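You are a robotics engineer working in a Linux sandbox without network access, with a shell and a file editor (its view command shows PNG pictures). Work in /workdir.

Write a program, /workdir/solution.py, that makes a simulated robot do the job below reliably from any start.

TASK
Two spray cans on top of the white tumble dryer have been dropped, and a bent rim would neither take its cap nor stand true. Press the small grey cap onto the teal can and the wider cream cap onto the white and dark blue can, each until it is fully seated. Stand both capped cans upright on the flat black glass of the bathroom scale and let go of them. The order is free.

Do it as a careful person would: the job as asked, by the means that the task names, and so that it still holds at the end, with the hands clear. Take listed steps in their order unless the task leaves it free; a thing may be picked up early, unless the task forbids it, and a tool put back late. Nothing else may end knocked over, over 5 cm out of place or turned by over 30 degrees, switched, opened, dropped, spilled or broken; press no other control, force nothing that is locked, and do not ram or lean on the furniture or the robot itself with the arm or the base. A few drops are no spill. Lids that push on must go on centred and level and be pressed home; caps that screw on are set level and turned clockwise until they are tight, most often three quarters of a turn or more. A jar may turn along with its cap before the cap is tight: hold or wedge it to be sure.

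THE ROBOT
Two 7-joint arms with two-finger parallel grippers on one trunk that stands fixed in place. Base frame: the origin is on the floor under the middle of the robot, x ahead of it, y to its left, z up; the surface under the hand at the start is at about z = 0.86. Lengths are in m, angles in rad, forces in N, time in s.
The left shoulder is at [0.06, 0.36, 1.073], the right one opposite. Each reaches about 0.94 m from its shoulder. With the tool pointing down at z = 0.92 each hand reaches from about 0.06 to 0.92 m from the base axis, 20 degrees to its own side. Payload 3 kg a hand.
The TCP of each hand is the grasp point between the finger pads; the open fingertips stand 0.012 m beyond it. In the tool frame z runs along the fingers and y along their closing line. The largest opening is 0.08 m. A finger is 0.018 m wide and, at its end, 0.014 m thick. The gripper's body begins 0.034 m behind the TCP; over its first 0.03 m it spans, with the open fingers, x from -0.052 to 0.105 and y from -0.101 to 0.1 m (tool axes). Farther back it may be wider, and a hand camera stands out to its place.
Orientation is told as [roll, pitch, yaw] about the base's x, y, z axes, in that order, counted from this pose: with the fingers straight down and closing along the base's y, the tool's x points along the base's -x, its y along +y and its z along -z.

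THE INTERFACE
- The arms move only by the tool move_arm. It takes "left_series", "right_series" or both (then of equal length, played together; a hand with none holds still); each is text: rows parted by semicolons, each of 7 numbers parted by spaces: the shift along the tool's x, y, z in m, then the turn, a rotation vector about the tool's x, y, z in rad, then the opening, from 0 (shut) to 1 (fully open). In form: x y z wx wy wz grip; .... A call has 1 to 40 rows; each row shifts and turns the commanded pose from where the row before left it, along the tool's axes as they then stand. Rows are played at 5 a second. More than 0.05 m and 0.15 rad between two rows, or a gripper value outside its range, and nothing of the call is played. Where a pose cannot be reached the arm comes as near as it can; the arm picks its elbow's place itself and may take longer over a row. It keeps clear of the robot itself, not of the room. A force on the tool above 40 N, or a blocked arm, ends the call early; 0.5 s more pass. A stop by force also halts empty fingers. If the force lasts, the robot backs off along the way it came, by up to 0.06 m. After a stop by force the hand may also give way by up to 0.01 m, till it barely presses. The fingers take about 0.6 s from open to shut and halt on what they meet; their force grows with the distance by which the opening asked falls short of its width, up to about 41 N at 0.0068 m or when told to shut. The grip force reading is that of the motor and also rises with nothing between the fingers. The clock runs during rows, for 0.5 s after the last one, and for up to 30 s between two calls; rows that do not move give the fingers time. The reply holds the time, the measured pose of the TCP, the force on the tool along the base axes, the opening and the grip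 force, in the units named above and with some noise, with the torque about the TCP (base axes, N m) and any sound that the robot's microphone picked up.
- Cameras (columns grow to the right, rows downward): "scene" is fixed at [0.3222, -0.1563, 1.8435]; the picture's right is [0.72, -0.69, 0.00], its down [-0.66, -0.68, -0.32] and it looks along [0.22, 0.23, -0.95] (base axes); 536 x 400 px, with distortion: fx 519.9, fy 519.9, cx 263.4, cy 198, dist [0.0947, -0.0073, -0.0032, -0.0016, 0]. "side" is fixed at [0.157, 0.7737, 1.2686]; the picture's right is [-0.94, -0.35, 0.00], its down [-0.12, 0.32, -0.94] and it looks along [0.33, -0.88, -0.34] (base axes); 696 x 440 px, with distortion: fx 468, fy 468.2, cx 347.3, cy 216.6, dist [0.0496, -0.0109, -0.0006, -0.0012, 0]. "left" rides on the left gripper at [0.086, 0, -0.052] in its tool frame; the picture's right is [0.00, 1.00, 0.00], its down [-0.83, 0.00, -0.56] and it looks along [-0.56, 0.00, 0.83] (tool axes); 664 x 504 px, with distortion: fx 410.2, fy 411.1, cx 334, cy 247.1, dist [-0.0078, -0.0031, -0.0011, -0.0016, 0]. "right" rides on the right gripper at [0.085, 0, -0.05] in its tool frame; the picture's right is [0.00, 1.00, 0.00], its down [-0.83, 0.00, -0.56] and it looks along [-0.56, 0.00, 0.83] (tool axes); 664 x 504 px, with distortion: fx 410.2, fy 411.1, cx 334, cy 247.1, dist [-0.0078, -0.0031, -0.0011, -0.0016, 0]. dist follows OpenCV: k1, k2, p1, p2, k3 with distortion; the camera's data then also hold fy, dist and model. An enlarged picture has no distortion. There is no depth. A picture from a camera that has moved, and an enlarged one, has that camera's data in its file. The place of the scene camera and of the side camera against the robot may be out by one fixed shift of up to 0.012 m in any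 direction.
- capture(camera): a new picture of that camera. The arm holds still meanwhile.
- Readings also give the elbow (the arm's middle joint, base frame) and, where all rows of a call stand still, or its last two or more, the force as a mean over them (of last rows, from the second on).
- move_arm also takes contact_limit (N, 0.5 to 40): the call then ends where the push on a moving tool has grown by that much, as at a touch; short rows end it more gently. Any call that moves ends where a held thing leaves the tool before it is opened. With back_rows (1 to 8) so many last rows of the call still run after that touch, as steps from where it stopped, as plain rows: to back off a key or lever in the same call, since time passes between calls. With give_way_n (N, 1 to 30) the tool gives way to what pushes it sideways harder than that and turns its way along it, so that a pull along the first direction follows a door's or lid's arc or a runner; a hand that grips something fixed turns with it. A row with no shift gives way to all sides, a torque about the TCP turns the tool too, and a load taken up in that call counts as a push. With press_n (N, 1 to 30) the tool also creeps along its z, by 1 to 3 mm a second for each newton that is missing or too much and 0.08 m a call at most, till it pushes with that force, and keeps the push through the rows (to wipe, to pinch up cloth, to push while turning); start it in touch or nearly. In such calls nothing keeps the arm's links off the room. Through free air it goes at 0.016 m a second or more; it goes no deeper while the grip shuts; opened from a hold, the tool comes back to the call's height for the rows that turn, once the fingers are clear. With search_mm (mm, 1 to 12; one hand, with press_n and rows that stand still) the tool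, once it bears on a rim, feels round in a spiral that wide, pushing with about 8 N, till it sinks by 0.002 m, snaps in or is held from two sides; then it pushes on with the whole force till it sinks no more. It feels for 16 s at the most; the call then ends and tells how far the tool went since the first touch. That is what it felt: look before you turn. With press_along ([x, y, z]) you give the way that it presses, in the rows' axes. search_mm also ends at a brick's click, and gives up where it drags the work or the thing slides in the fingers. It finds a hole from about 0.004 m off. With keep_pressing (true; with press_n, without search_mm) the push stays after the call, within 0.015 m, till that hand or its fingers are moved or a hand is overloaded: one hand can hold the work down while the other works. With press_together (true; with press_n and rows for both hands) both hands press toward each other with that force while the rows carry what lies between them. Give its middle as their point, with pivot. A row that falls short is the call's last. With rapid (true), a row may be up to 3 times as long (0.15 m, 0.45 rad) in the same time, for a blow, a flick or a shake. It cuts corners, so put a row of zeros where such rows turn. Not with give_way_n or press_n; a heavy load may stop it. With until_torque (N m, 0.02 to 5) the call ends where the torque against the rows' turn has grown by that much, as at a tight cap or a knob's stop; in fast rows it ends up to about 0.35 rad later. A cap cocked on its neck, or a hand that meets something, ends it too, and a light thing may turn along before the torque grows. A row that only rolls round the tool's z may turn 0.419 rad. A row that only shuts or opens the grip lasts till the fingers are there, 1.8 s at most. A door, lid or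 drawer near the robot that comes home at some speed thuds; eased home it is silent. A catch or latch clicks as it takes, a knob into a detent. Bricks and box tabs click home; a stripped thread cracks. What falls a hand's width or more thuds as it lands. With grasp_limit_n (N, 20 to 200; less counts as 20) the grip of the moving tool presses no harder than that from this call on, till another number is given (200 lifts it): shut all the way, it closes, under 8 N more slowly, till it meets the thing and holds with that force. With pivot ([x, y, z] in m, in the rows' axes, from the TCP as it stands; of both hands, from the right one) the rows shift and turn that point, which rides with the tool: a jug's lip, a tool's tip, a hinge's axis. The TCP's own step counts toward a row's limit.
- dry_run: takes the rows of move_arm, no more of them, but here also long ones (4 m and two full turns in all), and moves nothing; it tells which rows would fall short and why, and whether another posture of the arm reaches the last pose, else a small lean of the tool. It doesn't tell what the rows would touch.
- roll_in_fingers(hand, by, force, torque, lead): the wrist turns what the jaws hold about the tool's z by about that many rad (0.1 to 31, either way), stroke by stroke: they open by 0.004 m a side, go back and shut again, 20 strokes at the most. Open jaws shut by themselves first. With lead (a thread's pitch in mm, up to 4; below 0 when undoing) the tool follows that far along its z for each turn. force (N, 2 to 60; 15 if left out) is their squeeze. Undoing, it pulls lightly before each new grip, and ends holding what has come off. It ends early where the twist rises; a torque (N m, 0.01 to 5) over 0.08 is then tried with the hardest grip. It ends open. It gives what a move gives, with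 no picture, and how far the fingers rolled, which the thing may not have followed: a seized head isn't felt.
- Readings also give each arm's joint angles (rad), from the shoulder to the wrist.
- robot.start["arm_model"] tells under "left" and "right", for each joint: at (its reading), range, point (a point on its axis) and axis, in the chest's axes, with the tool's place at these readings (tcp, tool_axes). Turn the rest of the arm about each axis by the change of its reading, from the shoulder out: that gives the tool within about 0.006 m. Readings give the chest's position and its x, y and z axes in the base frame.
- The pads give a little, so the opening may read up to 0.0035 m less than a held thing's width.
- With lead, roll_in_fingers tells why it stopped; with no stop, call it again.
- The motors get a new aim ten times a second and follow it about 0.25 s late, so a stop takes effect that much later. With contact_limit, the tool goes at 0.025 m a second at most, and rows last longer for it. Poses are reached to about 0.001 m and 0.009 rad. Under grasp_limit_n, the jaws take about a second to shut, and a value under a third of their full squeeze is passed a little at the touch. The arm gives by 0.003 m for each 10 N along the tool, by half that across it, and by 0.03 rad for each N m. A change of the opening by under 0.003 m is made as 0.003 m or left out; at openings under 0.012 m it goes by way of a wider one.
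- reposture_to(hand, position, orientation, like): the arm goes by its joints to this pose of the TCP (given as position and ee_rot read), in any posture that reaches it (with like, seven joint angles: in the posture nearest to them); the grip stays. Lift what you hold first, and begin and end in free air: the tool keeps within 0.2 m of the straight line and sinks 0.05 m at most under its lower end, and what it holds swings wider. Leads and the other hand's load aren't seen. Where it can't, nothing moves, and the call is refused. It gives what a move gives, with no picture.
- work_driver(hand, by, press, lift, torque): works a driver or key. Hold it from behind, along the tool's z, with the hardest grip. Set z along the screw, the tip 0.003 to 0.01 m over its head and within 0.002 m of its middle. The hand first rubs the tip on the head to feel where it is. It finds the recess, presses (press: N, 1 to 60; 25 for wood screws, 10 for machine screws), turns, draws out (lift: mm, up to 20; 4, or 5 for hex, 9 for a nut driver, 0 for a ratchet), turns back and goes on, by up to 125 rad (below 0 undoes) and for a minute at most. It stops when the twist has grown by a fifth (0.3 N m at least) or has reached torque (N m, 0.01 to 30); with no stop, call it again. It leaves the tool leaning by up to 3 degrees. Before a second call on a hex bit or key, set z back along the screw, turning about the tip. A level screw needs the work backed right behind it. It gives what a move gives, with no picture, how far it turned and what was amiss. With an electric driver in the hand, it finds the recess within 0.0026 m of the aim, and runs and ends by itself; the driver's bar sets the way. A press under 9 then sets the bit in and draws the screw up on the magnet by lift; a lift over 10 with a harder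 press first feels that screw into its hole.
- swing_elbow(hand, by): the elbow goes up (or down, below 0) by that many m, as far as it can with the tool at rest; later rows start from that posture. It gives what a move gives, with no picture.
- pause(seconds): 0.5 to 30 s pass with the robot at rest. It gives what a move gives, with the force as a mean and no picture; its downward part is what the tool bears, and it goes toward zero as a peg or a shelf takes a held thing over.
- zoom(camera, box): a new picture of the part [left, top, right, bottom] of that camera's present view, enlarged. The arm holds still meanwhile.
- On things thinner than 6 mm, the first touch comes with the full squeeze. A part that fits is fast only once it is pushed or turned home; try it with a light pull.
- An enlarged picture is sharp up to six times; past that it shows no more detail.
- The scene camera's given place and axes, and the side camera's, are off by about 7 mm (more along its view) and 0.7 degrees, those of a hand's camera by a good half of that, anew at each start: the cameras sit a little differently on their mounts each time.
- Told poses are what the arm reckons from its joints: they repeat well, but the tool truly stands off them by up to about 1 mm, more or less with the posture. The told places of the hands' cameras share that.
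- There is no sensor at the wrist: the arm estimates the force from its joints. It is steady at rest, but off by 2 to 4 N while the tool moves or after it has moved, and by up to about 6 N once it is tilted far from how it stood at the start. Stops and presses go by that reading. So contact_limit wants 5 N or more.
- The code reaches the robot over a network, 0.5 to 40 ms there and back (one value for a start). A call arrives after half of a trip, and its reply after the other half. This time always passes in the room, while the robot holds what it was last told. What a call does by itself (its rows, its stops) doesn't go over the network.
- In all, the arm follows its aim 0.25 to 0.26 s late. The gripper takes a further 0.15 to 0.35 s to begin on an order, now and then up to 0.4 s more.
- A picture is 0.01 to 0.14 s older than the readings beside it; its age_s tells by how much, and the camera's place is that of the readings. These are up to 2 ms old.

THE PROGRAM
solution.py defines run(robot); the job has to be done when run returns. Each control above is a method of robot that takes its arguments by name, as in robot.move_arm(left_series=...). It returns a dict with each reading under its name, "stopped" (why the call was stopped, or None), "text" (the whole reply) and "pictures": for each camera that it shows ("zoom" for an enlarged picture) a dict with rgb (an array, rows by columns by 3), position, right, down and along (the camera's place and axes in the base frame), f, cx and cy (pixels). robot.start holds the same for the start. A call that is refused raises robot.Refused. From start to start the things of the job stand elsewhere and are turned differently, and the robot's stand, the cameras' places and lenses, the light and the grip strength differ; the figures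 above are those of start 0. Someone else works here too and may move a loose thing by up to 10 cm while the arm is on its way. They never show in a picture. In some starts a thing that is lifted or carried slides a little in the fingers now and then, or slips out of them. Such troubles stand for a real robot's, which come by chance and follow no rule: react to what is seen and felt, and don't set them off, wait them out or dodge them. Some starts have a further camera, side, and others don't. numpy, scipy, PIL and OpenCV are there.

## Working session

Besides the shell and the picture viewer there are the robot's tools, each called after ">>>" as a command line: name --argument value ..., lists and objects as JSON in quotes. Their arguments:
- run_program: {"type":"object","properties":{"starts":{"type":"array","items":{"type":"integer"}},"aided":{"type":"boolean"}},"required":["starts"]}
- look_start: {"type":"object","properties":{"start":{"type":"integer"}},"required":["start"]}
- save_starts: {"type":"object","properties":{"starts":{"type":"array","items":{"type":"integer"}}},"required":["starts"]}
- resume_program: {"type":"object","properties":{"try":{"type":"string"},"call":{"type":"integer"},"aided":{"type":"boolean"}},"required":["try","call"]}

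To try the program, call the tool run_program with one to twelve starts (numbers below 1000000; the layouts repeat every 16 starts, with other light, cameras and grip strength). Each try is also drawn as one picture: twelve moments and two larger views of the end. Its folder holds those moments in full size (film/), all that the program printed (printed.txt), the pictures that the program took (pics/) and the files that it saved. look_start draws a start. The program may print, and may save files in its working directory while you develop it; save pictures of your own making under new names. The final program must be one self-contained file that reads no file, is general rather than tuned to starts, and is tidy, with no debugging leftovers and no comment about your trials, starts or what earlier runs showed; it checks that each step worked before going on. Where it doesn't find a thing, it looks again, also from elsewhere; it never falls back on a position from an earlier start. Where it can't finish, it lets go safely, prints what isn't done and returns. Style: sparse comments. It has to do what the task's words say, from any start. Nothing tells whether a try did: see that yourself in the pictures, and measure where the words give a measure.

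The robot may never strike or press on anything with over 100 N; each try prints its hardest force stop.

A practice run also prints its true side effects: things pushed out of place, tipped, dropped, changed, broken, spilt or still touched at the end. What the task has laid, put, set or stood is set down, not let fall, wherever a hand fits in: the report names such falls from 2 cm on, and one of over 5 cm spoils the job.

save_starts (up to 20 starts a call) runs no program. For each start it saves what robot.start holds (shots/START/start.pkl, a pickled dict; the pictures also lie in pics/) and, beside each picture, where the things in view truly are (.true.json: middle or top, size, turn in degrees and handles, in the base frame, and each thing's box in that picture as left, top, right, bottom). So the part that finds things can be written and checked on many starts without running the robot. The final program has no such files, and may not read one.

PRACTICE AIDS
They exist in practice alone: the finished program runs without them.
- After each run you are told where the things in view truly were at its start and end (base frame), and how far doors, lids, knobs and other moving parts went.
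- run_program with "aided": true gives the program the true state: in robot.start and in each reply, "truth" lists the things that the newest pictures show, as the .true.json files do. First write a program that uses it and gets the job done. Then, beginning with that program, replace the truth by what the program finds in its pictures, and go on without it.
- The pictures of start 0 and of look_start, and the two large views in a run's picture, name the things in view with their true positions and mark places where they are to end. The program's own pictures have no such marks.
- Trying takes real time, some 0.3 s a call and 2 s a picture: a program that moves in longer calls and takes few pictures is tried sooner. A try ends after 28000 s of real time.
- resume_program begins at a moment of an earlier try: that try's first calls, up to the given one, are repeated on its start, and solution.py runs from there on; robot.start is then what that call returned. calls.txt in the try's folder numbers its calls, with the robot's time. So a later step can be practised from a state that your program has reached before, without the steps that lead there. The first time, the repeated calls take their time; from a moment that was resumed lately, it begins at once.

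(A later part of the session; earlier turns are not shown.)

```bash
cd /workdir && ls && wc -l src/* && cat runs/006_start3/trace.txt | cut -c1-220 | head -80
```

```text
a.txt
b.txt
base.py
build.py
grid.py
lay.py
m.png
m2.png
m_left.png
m_right.png
m_scene.png
m_side.png
mont.py
pics
runs
shots
solution.py
src
start0
t1.py
t2.py
tab.py
tr.sh
   97 src/body.py
   39 src/dev.py
   32 src/eyes_truth.py
  190 src/job.py
  114 src/kin.py
  351 src/plan.py
  146 src/world.py
  969 total
1 begin/move r 3.0 [0.3297, -0.4004, 1.2995] [-0.0, -0.0, 0.85] F [0.6, 0.2, 0.7] g 0.08 0.0 q [0.3, -0.9, -0.2, 2.2, -0.2, 1.8, -0.7] 
2 begin/move l 6.3 [0.3302, 0.5599, 1.2996] [0.0, 0.0, -0.85] F [0.1, -1.7, 1.9] g 0.08 0.1 q [0.2, -0.8, -0.5, 2.1, -0.4, 1.8, -1.1] 
STEP ('grey cap', 'right', 0, [0.47, -0.12, 0.875, 1.07, 0.0], [0.524, 0.022, 1.047, 0.969, 0.0], np.float64(20.9))
7 take/travel/move r 10.9 [0.4697, -0.1201, 1.0847] [0.0, 0.0, 1.06] F [-1.2, -0.7, 0.7] g 0.08 0.1 q [0.5, -0.2, 0.0, 2.3, 0.0, 1.1, -0.5] 
10 take/travel/move r 13.0 [0.4665, -0.1271, 0.9346] [0.0, 0.0, 1.07] F [-0.3, -0.2, 0.5] g 0.08 0.0 q [0.5, -0.0, 0.0, 2.5, 0.0, 0.7, -0.6] 
13 take/move r 14.4 [0.4699, -0.1199, 0.9107] [0.0, 0.0, 1.07] F [0.1, -0.6, 0.2] g 0.062 0.0 q [0.5, 0.1, 0.0, 2.5, -0.0, 0.6, -0.5] 
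14 take/feel r 17.0 [0.4701, -0.1203, 0.8746] [0.0, 0.0, 1.07] F [-0.1, -0.2, 1.6] g 0.062 0.1 q [0.5, 0.1, 0.0, 2.5, -0.0, 0.5, -0.5] 
15 <module>/take/fingers r 18.6 [0.4702, -0.1202, 0.8751] [0.0, 0.0, 1.06] F [-0.3, -0.3, 1.0] g 0.0342 25.1 q [0.5, 0.1, 0.0, 2.5, -0.0, 0.5, -0.5] 
16 cap/bring/move r 23.2 [0.5366, 0.0387, 1.0923] [0.0, 0.0, 0.97] F [-1.0, 0.5, 1.2] g 0.0342 25.2 q [0.6, 0.2, 0.2, 1.7, -0.0, 1.2, -0.3] 
19 cap/move r 24.6 [0.5238, 0.0222, 1.0864] [0.0, 0.0, 0.96] F [0.0, 1.4, -0.4] g 0.0342 24.9 q [0.5, 0.2, 0.2, 1.8, -0.0, 1.2, -0.3] 
20 cap/move r 26.3 [0.5239, 0.0213, 1.0616] [0.0, 0.0, 0.96] F [-0.6, 0.0, 0.7] g 0.0371 25.2 q [0.5, 0.2, 0.2, 1.9, -0.0, 1.1, -0.3] 
21 cap/feel r 29.2 [0.5243, 0.022, 1.0488] [-0.0, 0.0, 0.97] F [-0.6, 0.0, 1.5] g 0.0371 24.9 q [0.5, 0.2, 0.2, 1.9, -0.0, 1.1, -0.3] ['stopped in row 12 (right hand): the force on the tool changed by as much as was aske
22 cap/press r 30.7 [0.5246, 0.0219, 1.0486] [0.0, -0.0, 0.97] F [-1.4, -0.4, 13.2] g 0.0371 24.6 q [0.5, 0.2, 0.2, 1.9, -0.0, 1.1, -0.3] 
23 cap/press r 32.2 [0.5246, 0.0218, 1.0474] [-0.0, -0.0, 0.97] F [-3.2, -1.7, 19.9] g 0.0371 25.0 q [0.5, 0.2, 0.2, 1.9, -0.0, 1.1, -0.3] ['heard: snap']
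24 cap/let_go/fingers r 33.8 [0.5246, 0.0218, 1.0473] [-0.0, -0.0, 0.97] F [-0.5, -0.3, 0.8] g 0.0621 0.1 q [0.5, 0.2, 0.2, 1.9, -0.0, 1.1, -0.3] 
25 cap/let_go/move r 35.5 [0.5243, 0.0222, 1.0914] [0.0, 0.0, 0.97] F [-1.2, -0.3, 0.8] g 0.0621 0.0 q [0.5, 0.2, 0.2, 1.8, -0.0, 1.2, -0.3] 
STEP ('teal can', 'left', 15, [0.524, 0.022, 1.047, -0.65, 0.262], [0.684, 0.16, 1.071, -0.59, 0.262], np.float64(20.6))
28 park/travel/move r 39.9 [0.3283, -0.3996, 1.2997] [-0.0, 0.0, 0.85] F [0.1, 1.2, -0.7] g 0.0621 0.0 q [0.3, -0.9, -0.2, 2.2, -0.2, 1.8, -0.7] 
29 take/travel/move l 44.3 [0.5013, 0.0393, 1.1053] [0.01, -0.26, -0.65] F [-1.2, -1.1, 0.0] g 0.08 0.1 q [0.5, -0.2, 0.1, 2.2, 0.0, 0.8, -0.0] 
32 take/move l 45.9 [0.5239, 0.022, 1.082] [0.0, -0.26, -0.65] F [-0.6, -1.8, 2.2] g 0.08 0.0 q [0.5, -0.1, 0.2, 2.2, 0.0, 0.8, -0.0] 
33 take/feel l 48.4 [0.5236, 0.0219, 1.046] [-0.0, -0.26, -0.65] F [-0.3, 0.6, 0.3] g 0.08 0.0 q [0.5, -0.0, 0.2, 2.2, 0.0, 0.7, -0.0] 
34 <module>/take/fingers l 49.7 [0.5236, 0.0219, 1.0461] [-0.0, -0.26, -0.65] F [-0.7, 0.8, 0.4] g 0.038 25.0 q [0.5, -0.0, 0.2, 2.2, 0.0, 0.7, -0.0] 
35 shift/move l 51.0 [0.5234, 0.0221, 1.0552] [-0.0, -0.26, -0.65] F [0.1, -0.9, -1.6] g 0.038 25.4 q [0.5, -0.0, 0.2, 2.2, 0.0, 0.7, -0.0] 
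36 shift/bring/move l 55.3 [0.6836, 0.1606, 1.0785] [0.0, -0.27, -0.6] F [-0.1, -1.2, -2.5] g 0.038 25.1 q [0.3, 0.2, 0.0, 1.9, 0.1, 0.8, -0.4] 
37 shift/set_down/feel l 57.8 [0.6838, 0.1606, 1.0701] [0.0, -0.26, -0.6] F [-0.2, -1.7, 1.6] g 0.038 25.4 q [0.3, 0.2, 0.0, 1.9, 0.1, 0.8, -0.4] ['stopped in row 10 (left hand): the force on the tool changed by as much 
38 shift/set_down/let_go/fingers l 59.1 [0.6837, 0.1605, 1.0701] [0.0, -0.26, -0.6] F [0.0, -1.9, 1.0] g 0.0779 0.0 q [0.3, 0.2, 0.0, 1.9, 0.1, 0.8, -0.4] 
39 set_down/let_go/move l 60.8 [0.6832, 0.1601, 1.1252] [0.0, -0.26, -0.6] F [-1.3, -0.4, -0.1] g 0.0779 0.1 q [0.3, 0.2, 0.0, 1.8, 0.1, 0.9, -0.3] 
STEP None
42 park/travel/move l 66.3 [0.3288, 0.5598, 1.2985] [-0.01, -0.01, -0.84] F [1.0, -1.0, 1.0] g 0.0779 0.0 q [-0.0, -0.7, -0.4, 2.1, -0.2, 1.7, -1.2] 
cpu 4 s
```

```bash
cd /workdir && cat src/kin.py src/world.py
```

```text
import numpy as np
from scipy.spatial.transform import Rotation as Rot

UP = np.array([0.0, 0.0, 1.0])
DOWN_TOOL = np.diag([-1.0, 1.0, -1.0])
HANDS = ("right", "left")


def unit(v):
    return v / (np.linalg.norm(v, axis=-1, keepdims=True) + 1e-12)


def turn(rotvec):
    return Rot.from_rotvec(rotvec).as_matrix()


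def heading(yaw):
    yaw = np.asarray(yaw, float)
    return np.stack([np.cos(yaw), np.sin(yaw), 0 * yaw], -1)


def tool_axes(pose):
    """A pose is (x, y, z, yaw, lean): the fingers lean toward the yaw and close on a level line."""
    ahead, lean = heading(pose[..., 3]), pose[..., 4:5]
    return np.stack([-ahead * np.cos(lean) - UP * np.sin(lean), np.cross(UP, ahead),
                     ahead * np.sin(lean) - UP * np.cos(lean)], -1)


def shifted(pose, shift):
    return pose + np.r_[shift, 0, 0]


def hand_balls():
    """The gripper as balls (x, y, z, radius) in the tool frame, without its fingers."""
    balls = [(0, y, -0.056, 0.024) for y in np.linspace(-0.081, 0.081, 9)]
    balls += [(0, y, -0.084, 0.029) for y in np.linspace(-0.077, 0.077, 7)]
    balls += [(x, y, -0.042, 0.009) for x in (-0.013, 0.013) for y in (-0.094, -0.03, 0, 0.03, 0.094)]
    balls += [(-0.04, y, z, 0.015) for y in (-0.007, 0.007) for z in (-0.053, -0.074)]
    balls += [(0.094, 0, -0.066, 0.021), (0.068, 0, -0.08, 0.012), (0.046, 0, -0.091, 0.012)]
    balls += [(x, y, -0.128, 0.024) for x in (-0.02, 0.02) for y in (-0.074, -0.05, 0.05, 0.074)]
    balls += [(0, 0, -0.125, 0.047), (0, 0, -0.155, 0.047)]
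    return np.array(balls)


def finger_balls(gap):
    return np.array([(0, s * (gap / 2 + y), z, r) for s in (-1, 1)
                     for y, z, r in ((0.007, 0.003, 0.0105), (0.009, -0.01, 0.011), (0.018, -0.025, 0.013))])


class Arm:
    """Kinematics of one arm, for many postures at a time."""

    def __init__(self, start, hand):
        model = start["arm_model"][hand]
        chest, axes = np.array(start["chest position"]), np.array(start["chest axes"])
        self.side = 1 if hand == "left" else -1
        self.at = np.array(model["at"])
        self.low, self.high = np.array(model["range"]).T
        self.point = np.array(model["point"]) @ axes + chest
        self.axis = unit(np.array(model["axis"]) @ axes)
        self.tcp = np.array(model["tcp"]) @ axes + chest
        self.tool = Rot.from_matrix((np.array(model["tool_axes"]) @ axes).T).as_matrix()
        self.shoulder, elbow, wrist = self.point[1], self.point[3], self.point[4]
        fore = self.axis[4] * np.sign(self.axis[4] @ (wrist - elbow))
        inner, out = -self.side * self.axis[5], self.tool[:, 2]
        across = self.tcp - wrist - out * (out @ (self.tcp - wrist))
        links = [(2, self.point[2] * k + self.shoulder * (1 - k), 0.085) for k in (0.3, 0.65)]
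        links += [(2, elbow, 0.1)] + [(3, wrist - k * fore, 0.07) for k in (0.34, 0.28, 0.22)]
        links += [(4, wrist - a * fore + b * inner, r) for a, b, r in (
            (0.18, 0.04, 0.055), (0.14, 0.07, 0.045), (0.1, 0.085, 0.042), (0.055, 0.09, 0.045),
            (0, 0.08, 0.058), (0, 0.035, 0.054))]
        links += [(5, wrist + a * across + b * out, r) for a, b, r in (
            (0, 0, 0.06), (0.5, 0, 0.055), (1, 0.015, 0.052), (1, -0.025, 0.052))]
        links += [(5, wrist + across + 0.02 * d - 0.057 * out, 0.032) for d in (inner, -inner, unit(across), -unit(across))]
        links += [(5, wrist + a * across - 0.025 * inner, r) for a, r in ((0, 0.056), (0.5, 0.042))]
        self.link = np.array([k for k, _, _ in links])
        self.centre = np.array([c for _, c, _ in links])
        self.radius = np.array([r for _, _, r in links])

    def frames(self, q):
        rots, shifts = [], []
        rot, shift = np.eye(3)[None], np.zeros((1, 3))
        for j in range(7):
            angle, k = (q[:, j] - self.at[j])[:, None, None], np.cross(np.eye(3), self.axis[j])
            step = np.eye(3) + np.sin(angle) * k + (1 - np.cos(angle)) * (k @ k)
            shift = shift + (rot @ (self.point[j] - step @ self.point[j])[..., None])[..., 0]
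            rot = rot @ step
            rots.append(rot)
            shifts.append(shift)
        return np.stack(rots, 1), np.stack(shifts, 1)

    def balls(self, q):
        rots, shifts = self.frames(q)
        return (rots[:, self.link] @ self.centre[..., None])[..., 0] + shifts[:, self.link]

    def solve(self, q, poses, rounds):
        """Least joint motion from q toward the poses; gives the joints and what is missing."""
        p, rot = poses[:, :3], tool_axes(poses)
        for _ in range(rounds):
            rots, shifts = self.frames(q)
            tcp = rots[:, 6] @ self.tcp + shifts[:, 6]
            axis = (rots @ self.axis[..., None])[..., 0]
            point = (rots @ self.point[..., None])[..., 0] + shifts
            jac = np.concatenate([np.cross(axis, tcp[:, None] - point), 0.3 * axis], 2)
            twist = 0.5 * np.cross(rots[:, 6] @ self.tool, rot, axis=1).sum(2)
            error = np.concatenate([p - tcp, 0.3 * twist], 1)
            ease = 0.15 * (np.maximum(0, self.low + 0.2 - q) - np.maximum(0, q - self.high + 0.2))
            rest = error - (ease[:, None] @ jac)[:, 0]
            gain = np.linalg.solve(jac.transpose(0, 2, 1) @ jac + 3e-4 * np.eye(6), rest[..., None])
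            step = ease + (jac @ gain)[..., 0]
            step /= np.maximum(1, np.abs(step).max(1, keepdims=True) / 0.4)
            q = np.clip(q + step, self.low, self.high)
            q[:, 3] = np.maximum(q[:, 3], 0.55)
        return q, np.linalg.norm(error, axis=1)
import copy
from kin import *

# Outlines as (height, radius) from the foot up.
SHAPES = {
    "teal can": [(0, 0.027), (0.150, 0.027), (0.166, 0.0225), (0.172, 0.019), (0.172, 0.0165),
                 (0.180, 0.0165), (0.180, 0.007), (0.199, 0.007)],
    "blue can": [(0, 0.0285), (0.162, 0.0285), (0.183, 0.016), (0.183, 0.008), (0.195, 0.008)],
    "grey cap": [(0, 0.019), (0.041, 0.019)],
    "cream cap": [(0, 0.0285), (0.052, 0.0285)],
}
CAP_OF = {"teal can": "grey cap", "blue can": "cream cap"}
CAN_OF = {cap: can for can, cap in CAP_OF.items()}
SEAT = {"teal can": 0.1724, "blue can": 0.164}
SHOULDER = {"teal can": 0.150, "blue can": 0.162}
DRYER_HALF = np.array([0.29, 0.30])
SCALE_HALF, SCALE_HEIGHT = 0.15, 0.024
# Boxes to keep off, from the middle of the dryer's top: counter, press, wall, shelf and its bracket.
FURNITURE = np.array([
    [(-0.33, -2, -1), (0.31, -0.32, 0.04)], [(-0.33, -2, 0), (-0.1, -0.72, 0.25)],
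    [(-0.15, -1.1, 0), (0.31, -0.40, 0.13)], [(0.08, -1.1, 0), (0.31, -0.41, 0.32)],
    [(0.02, -1.1, 0.3), (0.31, -0.41, 0.52)], [(0.31, -2, -1), (1, 2, 2)],
    [(0.11, -2, 0.545), (0.31, 0.19, 1.5)], [(0.15, -0.025, 0.49), (0.31, 0.005, 0.55)],
    [(0.23, -0.025, 0.43), (0.31, 0.005, 0.5)]])
FLOOR_SLACK = 0.02


def radius_of(name):
    return SHAPES[name][0][1]


def height_of(name):
    return SHAPES[name][-1][0]


def box_distance(points, low, high):
    out = np.abs(points - (np.add(low, high) / 2).astype(points.dtype)) - (np.subtract(high, low) / 2)
    x, y, z = out[..., 0], out[..., 1], out[..., 2]
    inside = np.minimum(np.maximum(np.maximum(x, y), z), 0)
    return np.sqrt(np.maximum(x, 0) ** 2 + np.maximum(y, 0) ** 2 + np.maximum(z, 0) ** 2) + inside


def cylinder_distance(points, foot, axis, radius, length):
    offset = points - foot
    along = offset @ axis
    out = np.sqrt(np.maximum(np.einsum("...i,...i", offset, offset) - along ** 2, 0)) - radius
    along = np.abs(along - length / 2) - length / 2
    return np.hypot(np.maximum(out, 0), np.maximum(along, 0)) + np.minimum(np.maximum(out, along), 0)


class Place:
    """Where a round thing is: the middle of its foot (a cap's open end) and its axis."""

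    def __init__(self, foot, axis=UP):
        self.foot, self.axis = np.array(foot, float), np.array(axis, float)

    def at(self, height):
        return self.foot + height * self.axis

    @property
    def upright(self):
        return self.axis[2] > 0.9

    @property
    def lying(self):
        return abs(self.axis[2]) < 0.5


class Slab:
    """A level rectangle: the middle of its top and its turn."""

    def __init__(self, top, yaw):
        self.top, self.yaw = np.array(top, float), yaw
        self.axes = turn(yaw * UP)

    def local(self, points):
        return (points - self.top) @ self.axes

    def point(self, x, y):
        return self.top + self.axes @ (x, y, 0)


class World:
    """What is known of the room. A seated cap is part of its can."""

    def __init__(self):
        self.dryer = self.scale = None
        self.places = {}
        self.capped = set()

    def after(self, name, place):
        """The world as it would be with the thing at that place (None: lifted out)."""
        other = copy.copy(self)
        other.places = {n: p for n, p in self.places.items() if n != name}
        other.capped = set(self.capped)
        if place is not None:
            other.places[name] = place
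        return other

    def after_capping(self, can):
        other = self.after(CAP_OF[can], None)
        other.capped.add(can)
        return other

    def height(self, name):
        return SEAT[name] + height_of(CAP_OF[name]) if name in self.capped else height_of(name)

    def solids(self, name):
        if name in CAN_OF:
            return [(radius_of(name), height_of(name))]
        neck = radius_of(CAP_OF[name]) if name in self.capped else 0.017
        return [(radius_of(name), SEAT[name]), (neck, self.height(name))]

    def off_scale(self, points):
        """Level distance from the scale's edge, below 0 over the scale."""
        flat = self.scale.local(points) * (1, 1, 0)
        return box_distance(flat, (-SCALE_HALF, -SCALE_HALF, -1), (SCALE_HALF, SCALE_HALF, 1))

    def floor(self, point):
        return self.scale.top[2] if self.off_scale(point) < 0 else self.dryer.top[2]

    def on_glass(self, name):
        place = self.places[name]
        x, y, _ = self.scale.local(place.foot)
        return place.upright and -0.1 < x < 0.063 and abs(y) < 0.11

    def finished(self, can):
        return can in self.capped and can in self.places and self.on_glass(can)

    def room_distance(self, points):
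        local = self.dryer.local(points)
        distance = box_distance(local, (*-DRYER_HALF, -1), (*DRYER_HALF, 0))
        scale = box_distance(self.scale.local(points), (-SCALE_HALF, -SCALE_HALF, -1), (SCALE_HALF, SCALE_HALF, 0))
        distance = np.minimum(distance, scale)
        distance += np.clip(2 * distance, 0, FLOOR_SLACK)
        for low, high in FURNITURE:
            distance = np.minimum(distance, box_distance(local, low, high))
        return distance

    def things_distance(self, points, skip=()):
        distance = np.ones(points.shape[:-1])
        for name, place in self.places.items():
            if name not in skip:
                for radius, length in self.solids(name):
                    distance = np.minimum(distance, cylinder_distance(points, place.foot, place.axis, radius, length))
        return distance
```

```bash
cd /workdir && cat src/plan.py
```

```text
from collections import namedtuple
from world import *

# A grip's angle is the hand's lean when the held thing stands upright.
STANDING_GRIPS = np.radians([0, 15, -15, -25, -35, -45, -55])
FALLEN_GRIPS = np.radians([35, 45, 55, -65, -75, 90, -90, 125, 140, -125, -140])
GRIPS = np.r_[STANDING_GRIPS, FALLEN_GRIPS]
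PALM = 0.0295
NARROW, ROOMY = 0.006, 0.035
CARRY_GAP = 0.009
NO_WAY = 100.0

Hold = namedtuple("Hold", "name foot axis")
Step = namedtuple("Step", "cost name hand grip pick put goal")


def grip_height(world, name, grip):
    """How far from its foot a thing is taken, so that the palm stays off it; nan where it cannot be."""
    sin, cos = np.abs(np.sin(grip)), np.maximum(np.abs(np.cos(grip)), 1e-3)
    if name in CAP_OF and name not in world.capped:
        height = np.max([h - (PALM - r * sin) / cos for h, r in SHAPES[name][1:]], 0)
        height = np.maximum(height, SHOULDER[name] - 0.02)
        return np.where((height < SHOULDER[name] + 0.003) & (np.abs(grip) < 1.6), height, np.nan)
    cap = CAP_OF.get(name, name)
    depth = np.clip((PALM - radius_of(cap) * sin) / cos, 0.009, 0.4 * height_of(cap))
    return np.where(np.cos(grip) > -0.01, world.height(name) - depth, depth if cap == name else np.nan)


def hold_of(world, name, grip):
    axis = np.array([-np.sin(grip), 0, -np.cos(grip)])
    return Hold(name, -grip_height(world, name, grip) * axis, axis)


def held_place(hold, position, axes):
    return Place(position + axes @ hold.foot, axes @ hold.axis)


def load_balls(world, hold):
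    across = np.cross(hold.axis, (0, 1, 0))
    ring = [np.cos(a) * across + np.sin(a) * np.array([0, 1, 0]) for a in np.arange(10) * np.pi / 5] + [np.zeros(3)]
    levels = np.linspace(0.004, world.height(hold.name) - 0.004, 2 if hold.name in CAN_OF else 5)
    return np.array([(*(hold.foot + h * hold.axis + (radius_of(hold.name) - 0.003) * d), 0.004)
                     for h in levels for d in ring])


def path_length(path):
    step = np.diff(path, axis=-2)
    return np.linalg.norm(step[..., :3], axis=-1) + 0.12 * np.linalg.norm(step[..., 3:], axis=-1)


def resample(corners, count):
    corners = np.array(corners)
    run = np.r_[0, np.cumsum(path_length(corners) + 1e-9)]
    marks = np.linspace(0, run[-1], count)
    return np.stack([np.interp(marks, run, corners[:, k]) for k in range(5)], 1)


class Planner:
    """Finds grips, places and paths that both arms can do without touching anything."""

    def __init__(self, start):
        self.arms = {hand: Arm(start, hand) for hand in HANDS}
        self.park = {"right": np.array([0.33, -0.40, 1.30, 0.85, 0.0]),
                     "left": np.array([0.33, 0.56, 1.30, -0.85, 0.0])}
        self.hub = {"right": np.array([0.44, -0.14, 1.20, 0.5, 0.0]),
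                    "left": np.array([0.44, 0.22, 1.20, -0.35, 0.0])}
        self.posture, self.parked = {}, {}
        for hand, arm in self.arms.items():
            self.posture[hand] = self.follow(hand, arm.at, start_pose(start, hand), self.hub[hand][None])[0][0]
            q = self.follow(hand, self.posture[hand], self.hub[hand], self.park[hand][None])[0]
            balls, radii = self.body(hand, q, self.park[hand][None], hand_balls()[::3] + (0, 0, 0, 0.015))
            self.parked[hand] = balls[0], radii
        self.known = {}
        self.random = np.random.default_rng(0)

    def follow(self, hand, q, start, goals):
        q = np.tile(q, (len(goals), 1))
        for share in np.linspace(0, 1, 10)[1:]:
            q, miss = self.arms[hand].solve(q, start + share * (goals - start), 8 if share == 1 else 1)
        return q, miss

    def body(self, hand, q, poses, tool):
        arm = self.arms[hand]
        carried = poses[:, None, :3] + tool[:, :3] @ tool_axes(poses).transpose(0, 2, 1)
        return np.concatenate([arm.balls(q), carried], 1), np.r_[arm.radius, tool[:, 3]]

    def fixed_gap(self, world, hand, balls, radii):
        """Room between the body and the furniture or the parked arm; the arm's links count as thicker."""
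        links = len(self.arms[hand].radius)
        gap = (world.room_distance(balls) - radii).min(1)
        centres, sizes = self.parked[HANDS[hand == "right"]]
        some = np.r_[:links, links:len(radii):4]
        flat = balls[:, some]
        apart = (flat ** 2).sum(-1)[..., None] + (centres ** 2).sum(-1) - 2 * flat @ centres.T
        return np.minimum(gap, (np.sqrt(np.maximum(apart, 0)) - sizes - radii[some, None]).min((1, 2)) - 0.02)

    def strain(self, hand, q):
        arm = self.arms[hand]
        spare = np.minimum(q - arm.low, arm.high - q).min(1)
        return 4 * np.maximum(0, 0.3 - spare) + 1.5 * np.maximum(0, 0.95 - q[:, 3]) + 0.3 * np.abs(q[:, 4])

    def ways(self, world, name, place, grips):
        """Every pose of either hand that holds the thing at that place and that the room allows."""
        key = (name, name in world.capped, len(grips), *np.round(place.foot / 0.004), *np.round(place.axis, 1),
               *np.round(world.scale.top / 0.01))
            self.known[key] = {hand: self.hand_ways(world, hand, name, place, grips) for hand in HANDS}

    def hand_ways(self, world, hand, name, place, grips):
        arm = self.arms[hand]
        bearing = np.arctan2(*(place.foot - arm.shoulder)[1::-1])
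        if place.lying:
            yaws = np.arctan2(place.axis[1], place.axis[0]) + np.pi * np.arange(-2, 3)
        else:
            yaws = bearing - arm.side * np.arange(-1.8, 4.0, 0.26)
        yaw, index = [a.ravel() for a in np.meshgrid(yaws, np.arange(len(grips)))]
        pitch = np.arctan2(heading(yaw) @ place.axis, place.axis[2])
        lean = (grips[index] - pitch + np.pi) % (2 * np.pi) - np.pi
        poses = np.c_[place.foot + grip_height(world, name, grips[index])[:, None] * place.axis, yaw, lean]
        wrist = poses[:, :3] - 0.207 * tool_axes(poses)[..., 2]
        keep = (np.abs(lean) < 1.6) & (np.linalg.norm(wrist - arm.shoulder, axis=1) < 0.79)
        keep &= np.abs(-arm.side * (yaw - bearing) - 1.0) < 3.2
        poses, index = poses[keep], index[keep]
        q, miss = self.follow(hand, self.posture[hand], self.hub[hand], poses)
        keep = (miss < 0.001) & (np.minimum(q - arm.low, arm.high - q).min(1) > 0.08) & (q[:, 3] > 0.62)
        poses, index, q = poses[keep], index[keep], q[keep]
        balls, radii = self.body(hand, q, poses, np.r_[hand_balls(), finger_balls(opening_for(name))])
        raised = poses + (0, 0, 0.06, 0, 0)
        q_up, miss = arm.solve(q, raised, 5)
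        gap = np.minimum(self.fixed_gap(world, hand, balls, radii),
                         self.fixed_gap(world, hand, *self.body(hand, q_up, raised, hand_balls())))
        cost = self.strain(hand, q) + 0.8 * np.abs(poses[:, 4]) ** 1.5
        cost += 0.06 * np.abs(poses[:, 3] - bearing) + 0.3 * np.abs(q[:, 2] - self.posture[hand][2])
        keep = (gap > NARROW) & (miss < 0.001)
        return index[keep], poses[keep], balls[keep], radii, gap[keep], cost[keep]

    def rated(self, world, name, place, grips, skip=()):
        """For each hand and grip: the poses at that place, with their costs, cheapest first."""
        result = {}
        for hand, (index, poses, balls, radii, gap, cost) in self.ways(world, name, place, grips).items():
            if len(index):
                gap = np.minimum(gap, (world.things_distance(balls, (name, *skip)) - radii).min(1))
                cost = cost + 5 * np.maximum(0, 1 - gap / ROOMY) ** 2
                for k in np.argsort(cost):
                    if gap[k] > NARROW:
                        result.setdefault((hand, index[k]), []).append((cost[k], poses[k]))
        return result

    def transfers(self, world, name, goals, skip=()):
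        """Ways to take a thing to one of the goals (a place and its own cost), cheapest first."""
        here = world.places[name]
        fallen = not (here.upright and all(goal.upright for goal, _ in goals))
        grips = GRIPS if fallen or (name in CAP_OF and name not in world.capped) else STANDING_GRIPS
        picks = self.rated(world, name, here, grips)
        steps = []
        for goal, extra in goals if picks else ():
            for (hand, k), puts in self.rated(world, name, goal, grips, skip).items():
                for first, pick in picks.get((hand, k), [])[:3]:
                    for second, put in puts[:3]:
                        cost = first + second + extra + 0.15 * abs(put[3] - pick[3])
                        steps.append(Step(cost, name, hand, grips[k], pick, put, goal))
        return sorted(steps, key=lambda step: step.cost)

    def cappings(self, world, can):
        cap = CAP_OF[can]
        if cap not in world.places or not world.places[can].upright:
            return []
        return self.transfers(world, cap, [(Place(world.places[can].at(SEAT[can])), 0)], skip=(can,))

    def free(self, world, name, place):
        middle = place.at(np.linspace(0, world.height(name), 5)[:, None])
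        return world.things_distance(middle, (name,)).min() - radius_of(name)

    def weighings(self, world, can):
        goals = []
        for x in (-0.075, -0.02, 0.035):
            for y in (-0.08, 0, 0.08):
                goal = Place(world.scale.point(x, y))
                if self.free(world, can, goal) > 0.04:
                    goals.append((goal, 1.5 * np.linalg.norm(goal.foot - world.places[can].foot)))
        return self.transfers(world, can, goals)

    def asides(self, world, name):
        """Ways to put a thing down on a free part of the dryer, stood up or turned if it has fallen."""
        here, goals = world.places[name], []
        for x in (-0.2, -0.11, -0.02, 0.07):
            for y in (-0.21, -0.12, -0.03, 0.08, 0.2):
                foot = world.dryer.point(x, y)
                places = [Place(foot)] if here.axis[2] > -0.5 else []
                if not here.upright and name in CAN_OF:
                    places += [Place(foot + radius_of(name) * UP - heading(a) * height_of(name) / 2, heading(a))
                               for a in np.pi + np.array([0.6, -0.5, -1.6, 1.7, np.pi])]
                if world.off_scale(foot) > 0.06:
                    goals += [(p, np.linalg.norm(foot - here.foot) + 20 * max(0, 0.1 - self.free(world, name, p))
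                               + 1.5 * p.lying) for p in places if self.free(world, name, p) > 0.04]
        return self.transfers(world, name, goals)

    def progress(self, world, can, deep):
        """The next steps for one can, each with the cost of finishing that can and, if deep, the other."""
        if can not in world.places or world.finished(can):
            return []
        steps = []
        if can not in world.capped:
            steps = self.cappings(world, can)
            if not steps:
                return []
            world = world.after_capping(can)
            if world.finished(can):
                return steps
        moves = self.weighings(world, can)
        other = [name for name in CAP_OF if name != can and not world.finished(name)]
        if deep and other:
            later = {}
            for move in moves:
                if id(move.goal) not in later:
                    after = self.progress(world.after(can, move.goal), other[0], False)
                    later[id(move.goal)] = min(after[0].cost, 20) if after else 20
            moves = sorted((m._replace(cost=m.cost + later[id(m.goal)]) for m in moves), key=lambda m: m.cost)
        if not steps:
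            return moves
        return [step._replace(cost=step.cost + (moves[0].cost if moves else 30)) for step in steps]

    def choices(self, world):
        """Steps that get the job on, best first; then steps that make room for it."""
        yield from sorted((s for can in CAP_OF for s in self.progress(world, can, True)), key=lambda s: s.cost)[:60]
        steps = []
        for name in world.places:
            if world.finished(name):
                continue
            options, gain = self.asides(world, name), {}
            for step in options:
                if id(step.goal) not in gain and len(gain) < 8:
                    after = world.after(name, step.goal)
                    gain[id(step.goal)] = min([NO_WAY] + [
                        s.cost for can in CAP_OF for s in self.progress(after, can, False)[:1]])
            steps += [s._replace(cost=s.cost + gain[id(s.goal)] + 3 * (name in CAP_OF)) for s in options
                      if gain.get(id(s.goal), NO_WAY) < NO_WAY]
        yield from sorted(steps, key=lambda s: s.cost)[:60]

    def route(self, world, hand, q, candidates, hold=None, opening=0.08, skip=(), count=40):
        """The best of the candidate paths with the joints at its end, or None."""
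        paths = np.array([resample(corners, count) for corners in candidates])
        tool = np.r_[hand_balls(), finger_balls(opening)]
        if hold:
            tool, skip = np.r_[tool, load_balls(world, hold)], (hold.name, *skip)
        q, joints, worst = np.tile(q, (len(paths), 1)), [], np.zeros(len(paths))
        for k in range(count):
            q, miss = self.arms[hand].solve(q, paths[:, k], 3)
            joints.append(q)
            worst = np.maximum(worst, miss * (k > 0))
        joints = np.stack(joints, 1)
        balls, radii = self.body(hand, joints.reshape(-1, 7), paths.reshape(-1, 5), tool)
        gap = np.minimum(self.fixed_gap(world, hand, balls, radii), (world.things_distance(balls, skip) - radii).min(1))
        gap = gap.reshape(len(paths), count)
        cost = path_length(paths).sum(1) + 3 * (np.maximum(0, 1 - gap / ROOMY) ** 2).mean(1)
        cost += np.maximum(0, 1 - gap.min(1) / ROOMY) ** 2 + 0.3 * self.strain(hand, q)
        cost[(worst > 0.003) | (gap.min(1) < np.minimum(NARROW - 0.002, gap[:, 0] - 0.001))] = NO_WAY
        best = np.argmin(cost)
        return None if cost[best] >= NO_WAY else (np.array(candidates[best]), q[best])

    def over(self, world, hand, start, goal, varied=False):
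        """Candidate paths that go up, across and down, the first and last bit plumb."""
        floor, hub = world.dryer.top[2], self.hub[hand]

        def lifted(pose, height):
            return shifted(pose, max(0, floor + height - pose[2]) * UP)

        first, last = lifted(start, 0.11), lifted(goal, 0.11)
        paths = []
        for level in (0.235, 0.265, 0.31):
            up, down = lifted(start, level), lifted(goal, level)
            middle = (up + down) / 2
            paths.append([start, up, down, goal])
            paths.append([start, up, last, goal])
            paths.append([start, first, down, goal])
            paths.append([start, up, np.r_[(middle[:2] + hub[:2]) / 2, floor + level + 0.02, middle[3:]], down, goal])
            paths.append([start, up, np.r_[hub[:2], floor + level + 0.02, middle[3], 0], down, goal])
            paths.append([start, up, np.r_[hub[:2], floor + level + 0.02, goal[3], 0], down, goal])
        if varied:
            paths = []
            for _ in range(60):
                noise = self.random.normal(size=(3, 5)) * (0.04, 0.04, 0, 0.15, 0.15)
                up, down = [lifted(pose, self.random.uniform(0.11, 0.29)) for pose in (start, goal)]
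                middle = (up + down) / 2
                middle[:2] += self.random.uniform(0, 1) * (hub[:2] - middle[:2])
                middle = lifted(middle, self.random.uniform(0.2, 0.33))
                paths.append([start, first, up + noise[0], middle + noise[1], down + noise[2], last, goal])
        return paths

    def travel(self, world, hand, q, start, goal, **body):
        return (self.route(world, hand, q, self.over(world, hand, start, goal), **body)
                or self.route(world, hand, q, self.over(world, hand, start, goal, True), **body))

    def along(self, world, hold, start, goal):
        """Candidate paths that keep an upright can just above whatever is under it."""
        line = goal[:2] - start[:2]
        aside = unit(np.array([-line[1], line[0]]))
        paths = []
        for share, off in [(0.5, 0)] + [(s, o) for s in (0.1, 0.5, 0.9) for o in (-0.16, -0.1, -0.05, 0.05, 0.1, 0.16)]:
            via = start + share * (goal - start) + np.r_[off * aside, 0, 0, 0]
            path = resample([start, via, goal], 40)
            foot = path[:, :3] + tool_axes(path) @ hold.foot
            if (np.abs(world.dryer.local(foot)[5:, :2]) < DRYER_HALF - 0.02).all():
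                floor = world.dryer.top[2] + SCALE_HEIGHT * np.clip((0.07 - world.off_scale(foot)) / 0.025, 0, 1)
                path[:, 2] += floor + CARRY_GAP - foot[:, 2]
                paths.append(np.r_[[start], path])
        return paths

    def carry(self, world, hand, q, hold, start, goal):
        """A path that ends with the held thing just above its goal."""
        body = dict(hold=hold, opening=2 * radius_of(hold.name))
        if hold.name in CAP_OF and abs(goal[4] - start[4]) < 0.3:
            paths = self.along(world, hold, start, goal)
            return self.route(world, hand, q, paths, **body) if paths else None
        return self.travel(world, hand, q, start, goal, **body)

    def next_step(self, world, joints, poses):
        """The best step whose whole path is clear, from the arms' present joints and poses."""
        tried = set()
        for step in self.choices(world):
            key = (step.name, step.hand, step.grip, id(step.goal), round(step.pick[3] / 0.5), round(step.put[3] / 0.5))
            if key in tried:
                continue
            tried.add(key)
            hand, opening = step.hand, opening_for(step.name)
            there = self.travel(world, hand, joints[hand], poses[hand], step.pick, opening=opening, skip=(step.name,))
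            if there:
                hold = hold_of(world, step.name, step.grip)
                if self.carry(world, hand, there[1], hold, step.pick, hover_for(world, step)):
                    return step
        return None


def opening_for(name):
    return min(0.08, 2 * radius_of(name) + 0.024)


def seats(world, step):
    return step.name in CAN_OF and step.goal.foot[2] > world.dryer.top[2] + 0.1


def hover_for(world, step):
    if seats(world, step):
        can = CAN_OF[step.name]
        return shifted(step.put, (height_of(can) - SEAT[can] + 0.018) * UP)
    return shifted(step.put, CARRY_GAP * UP)


def start_pose(reading, hand):
    return np.r_[reading[hand + "_position"], reading[hand + "_ee_rot"][2], -reading[hand + "_ee_rot"][1]]
```

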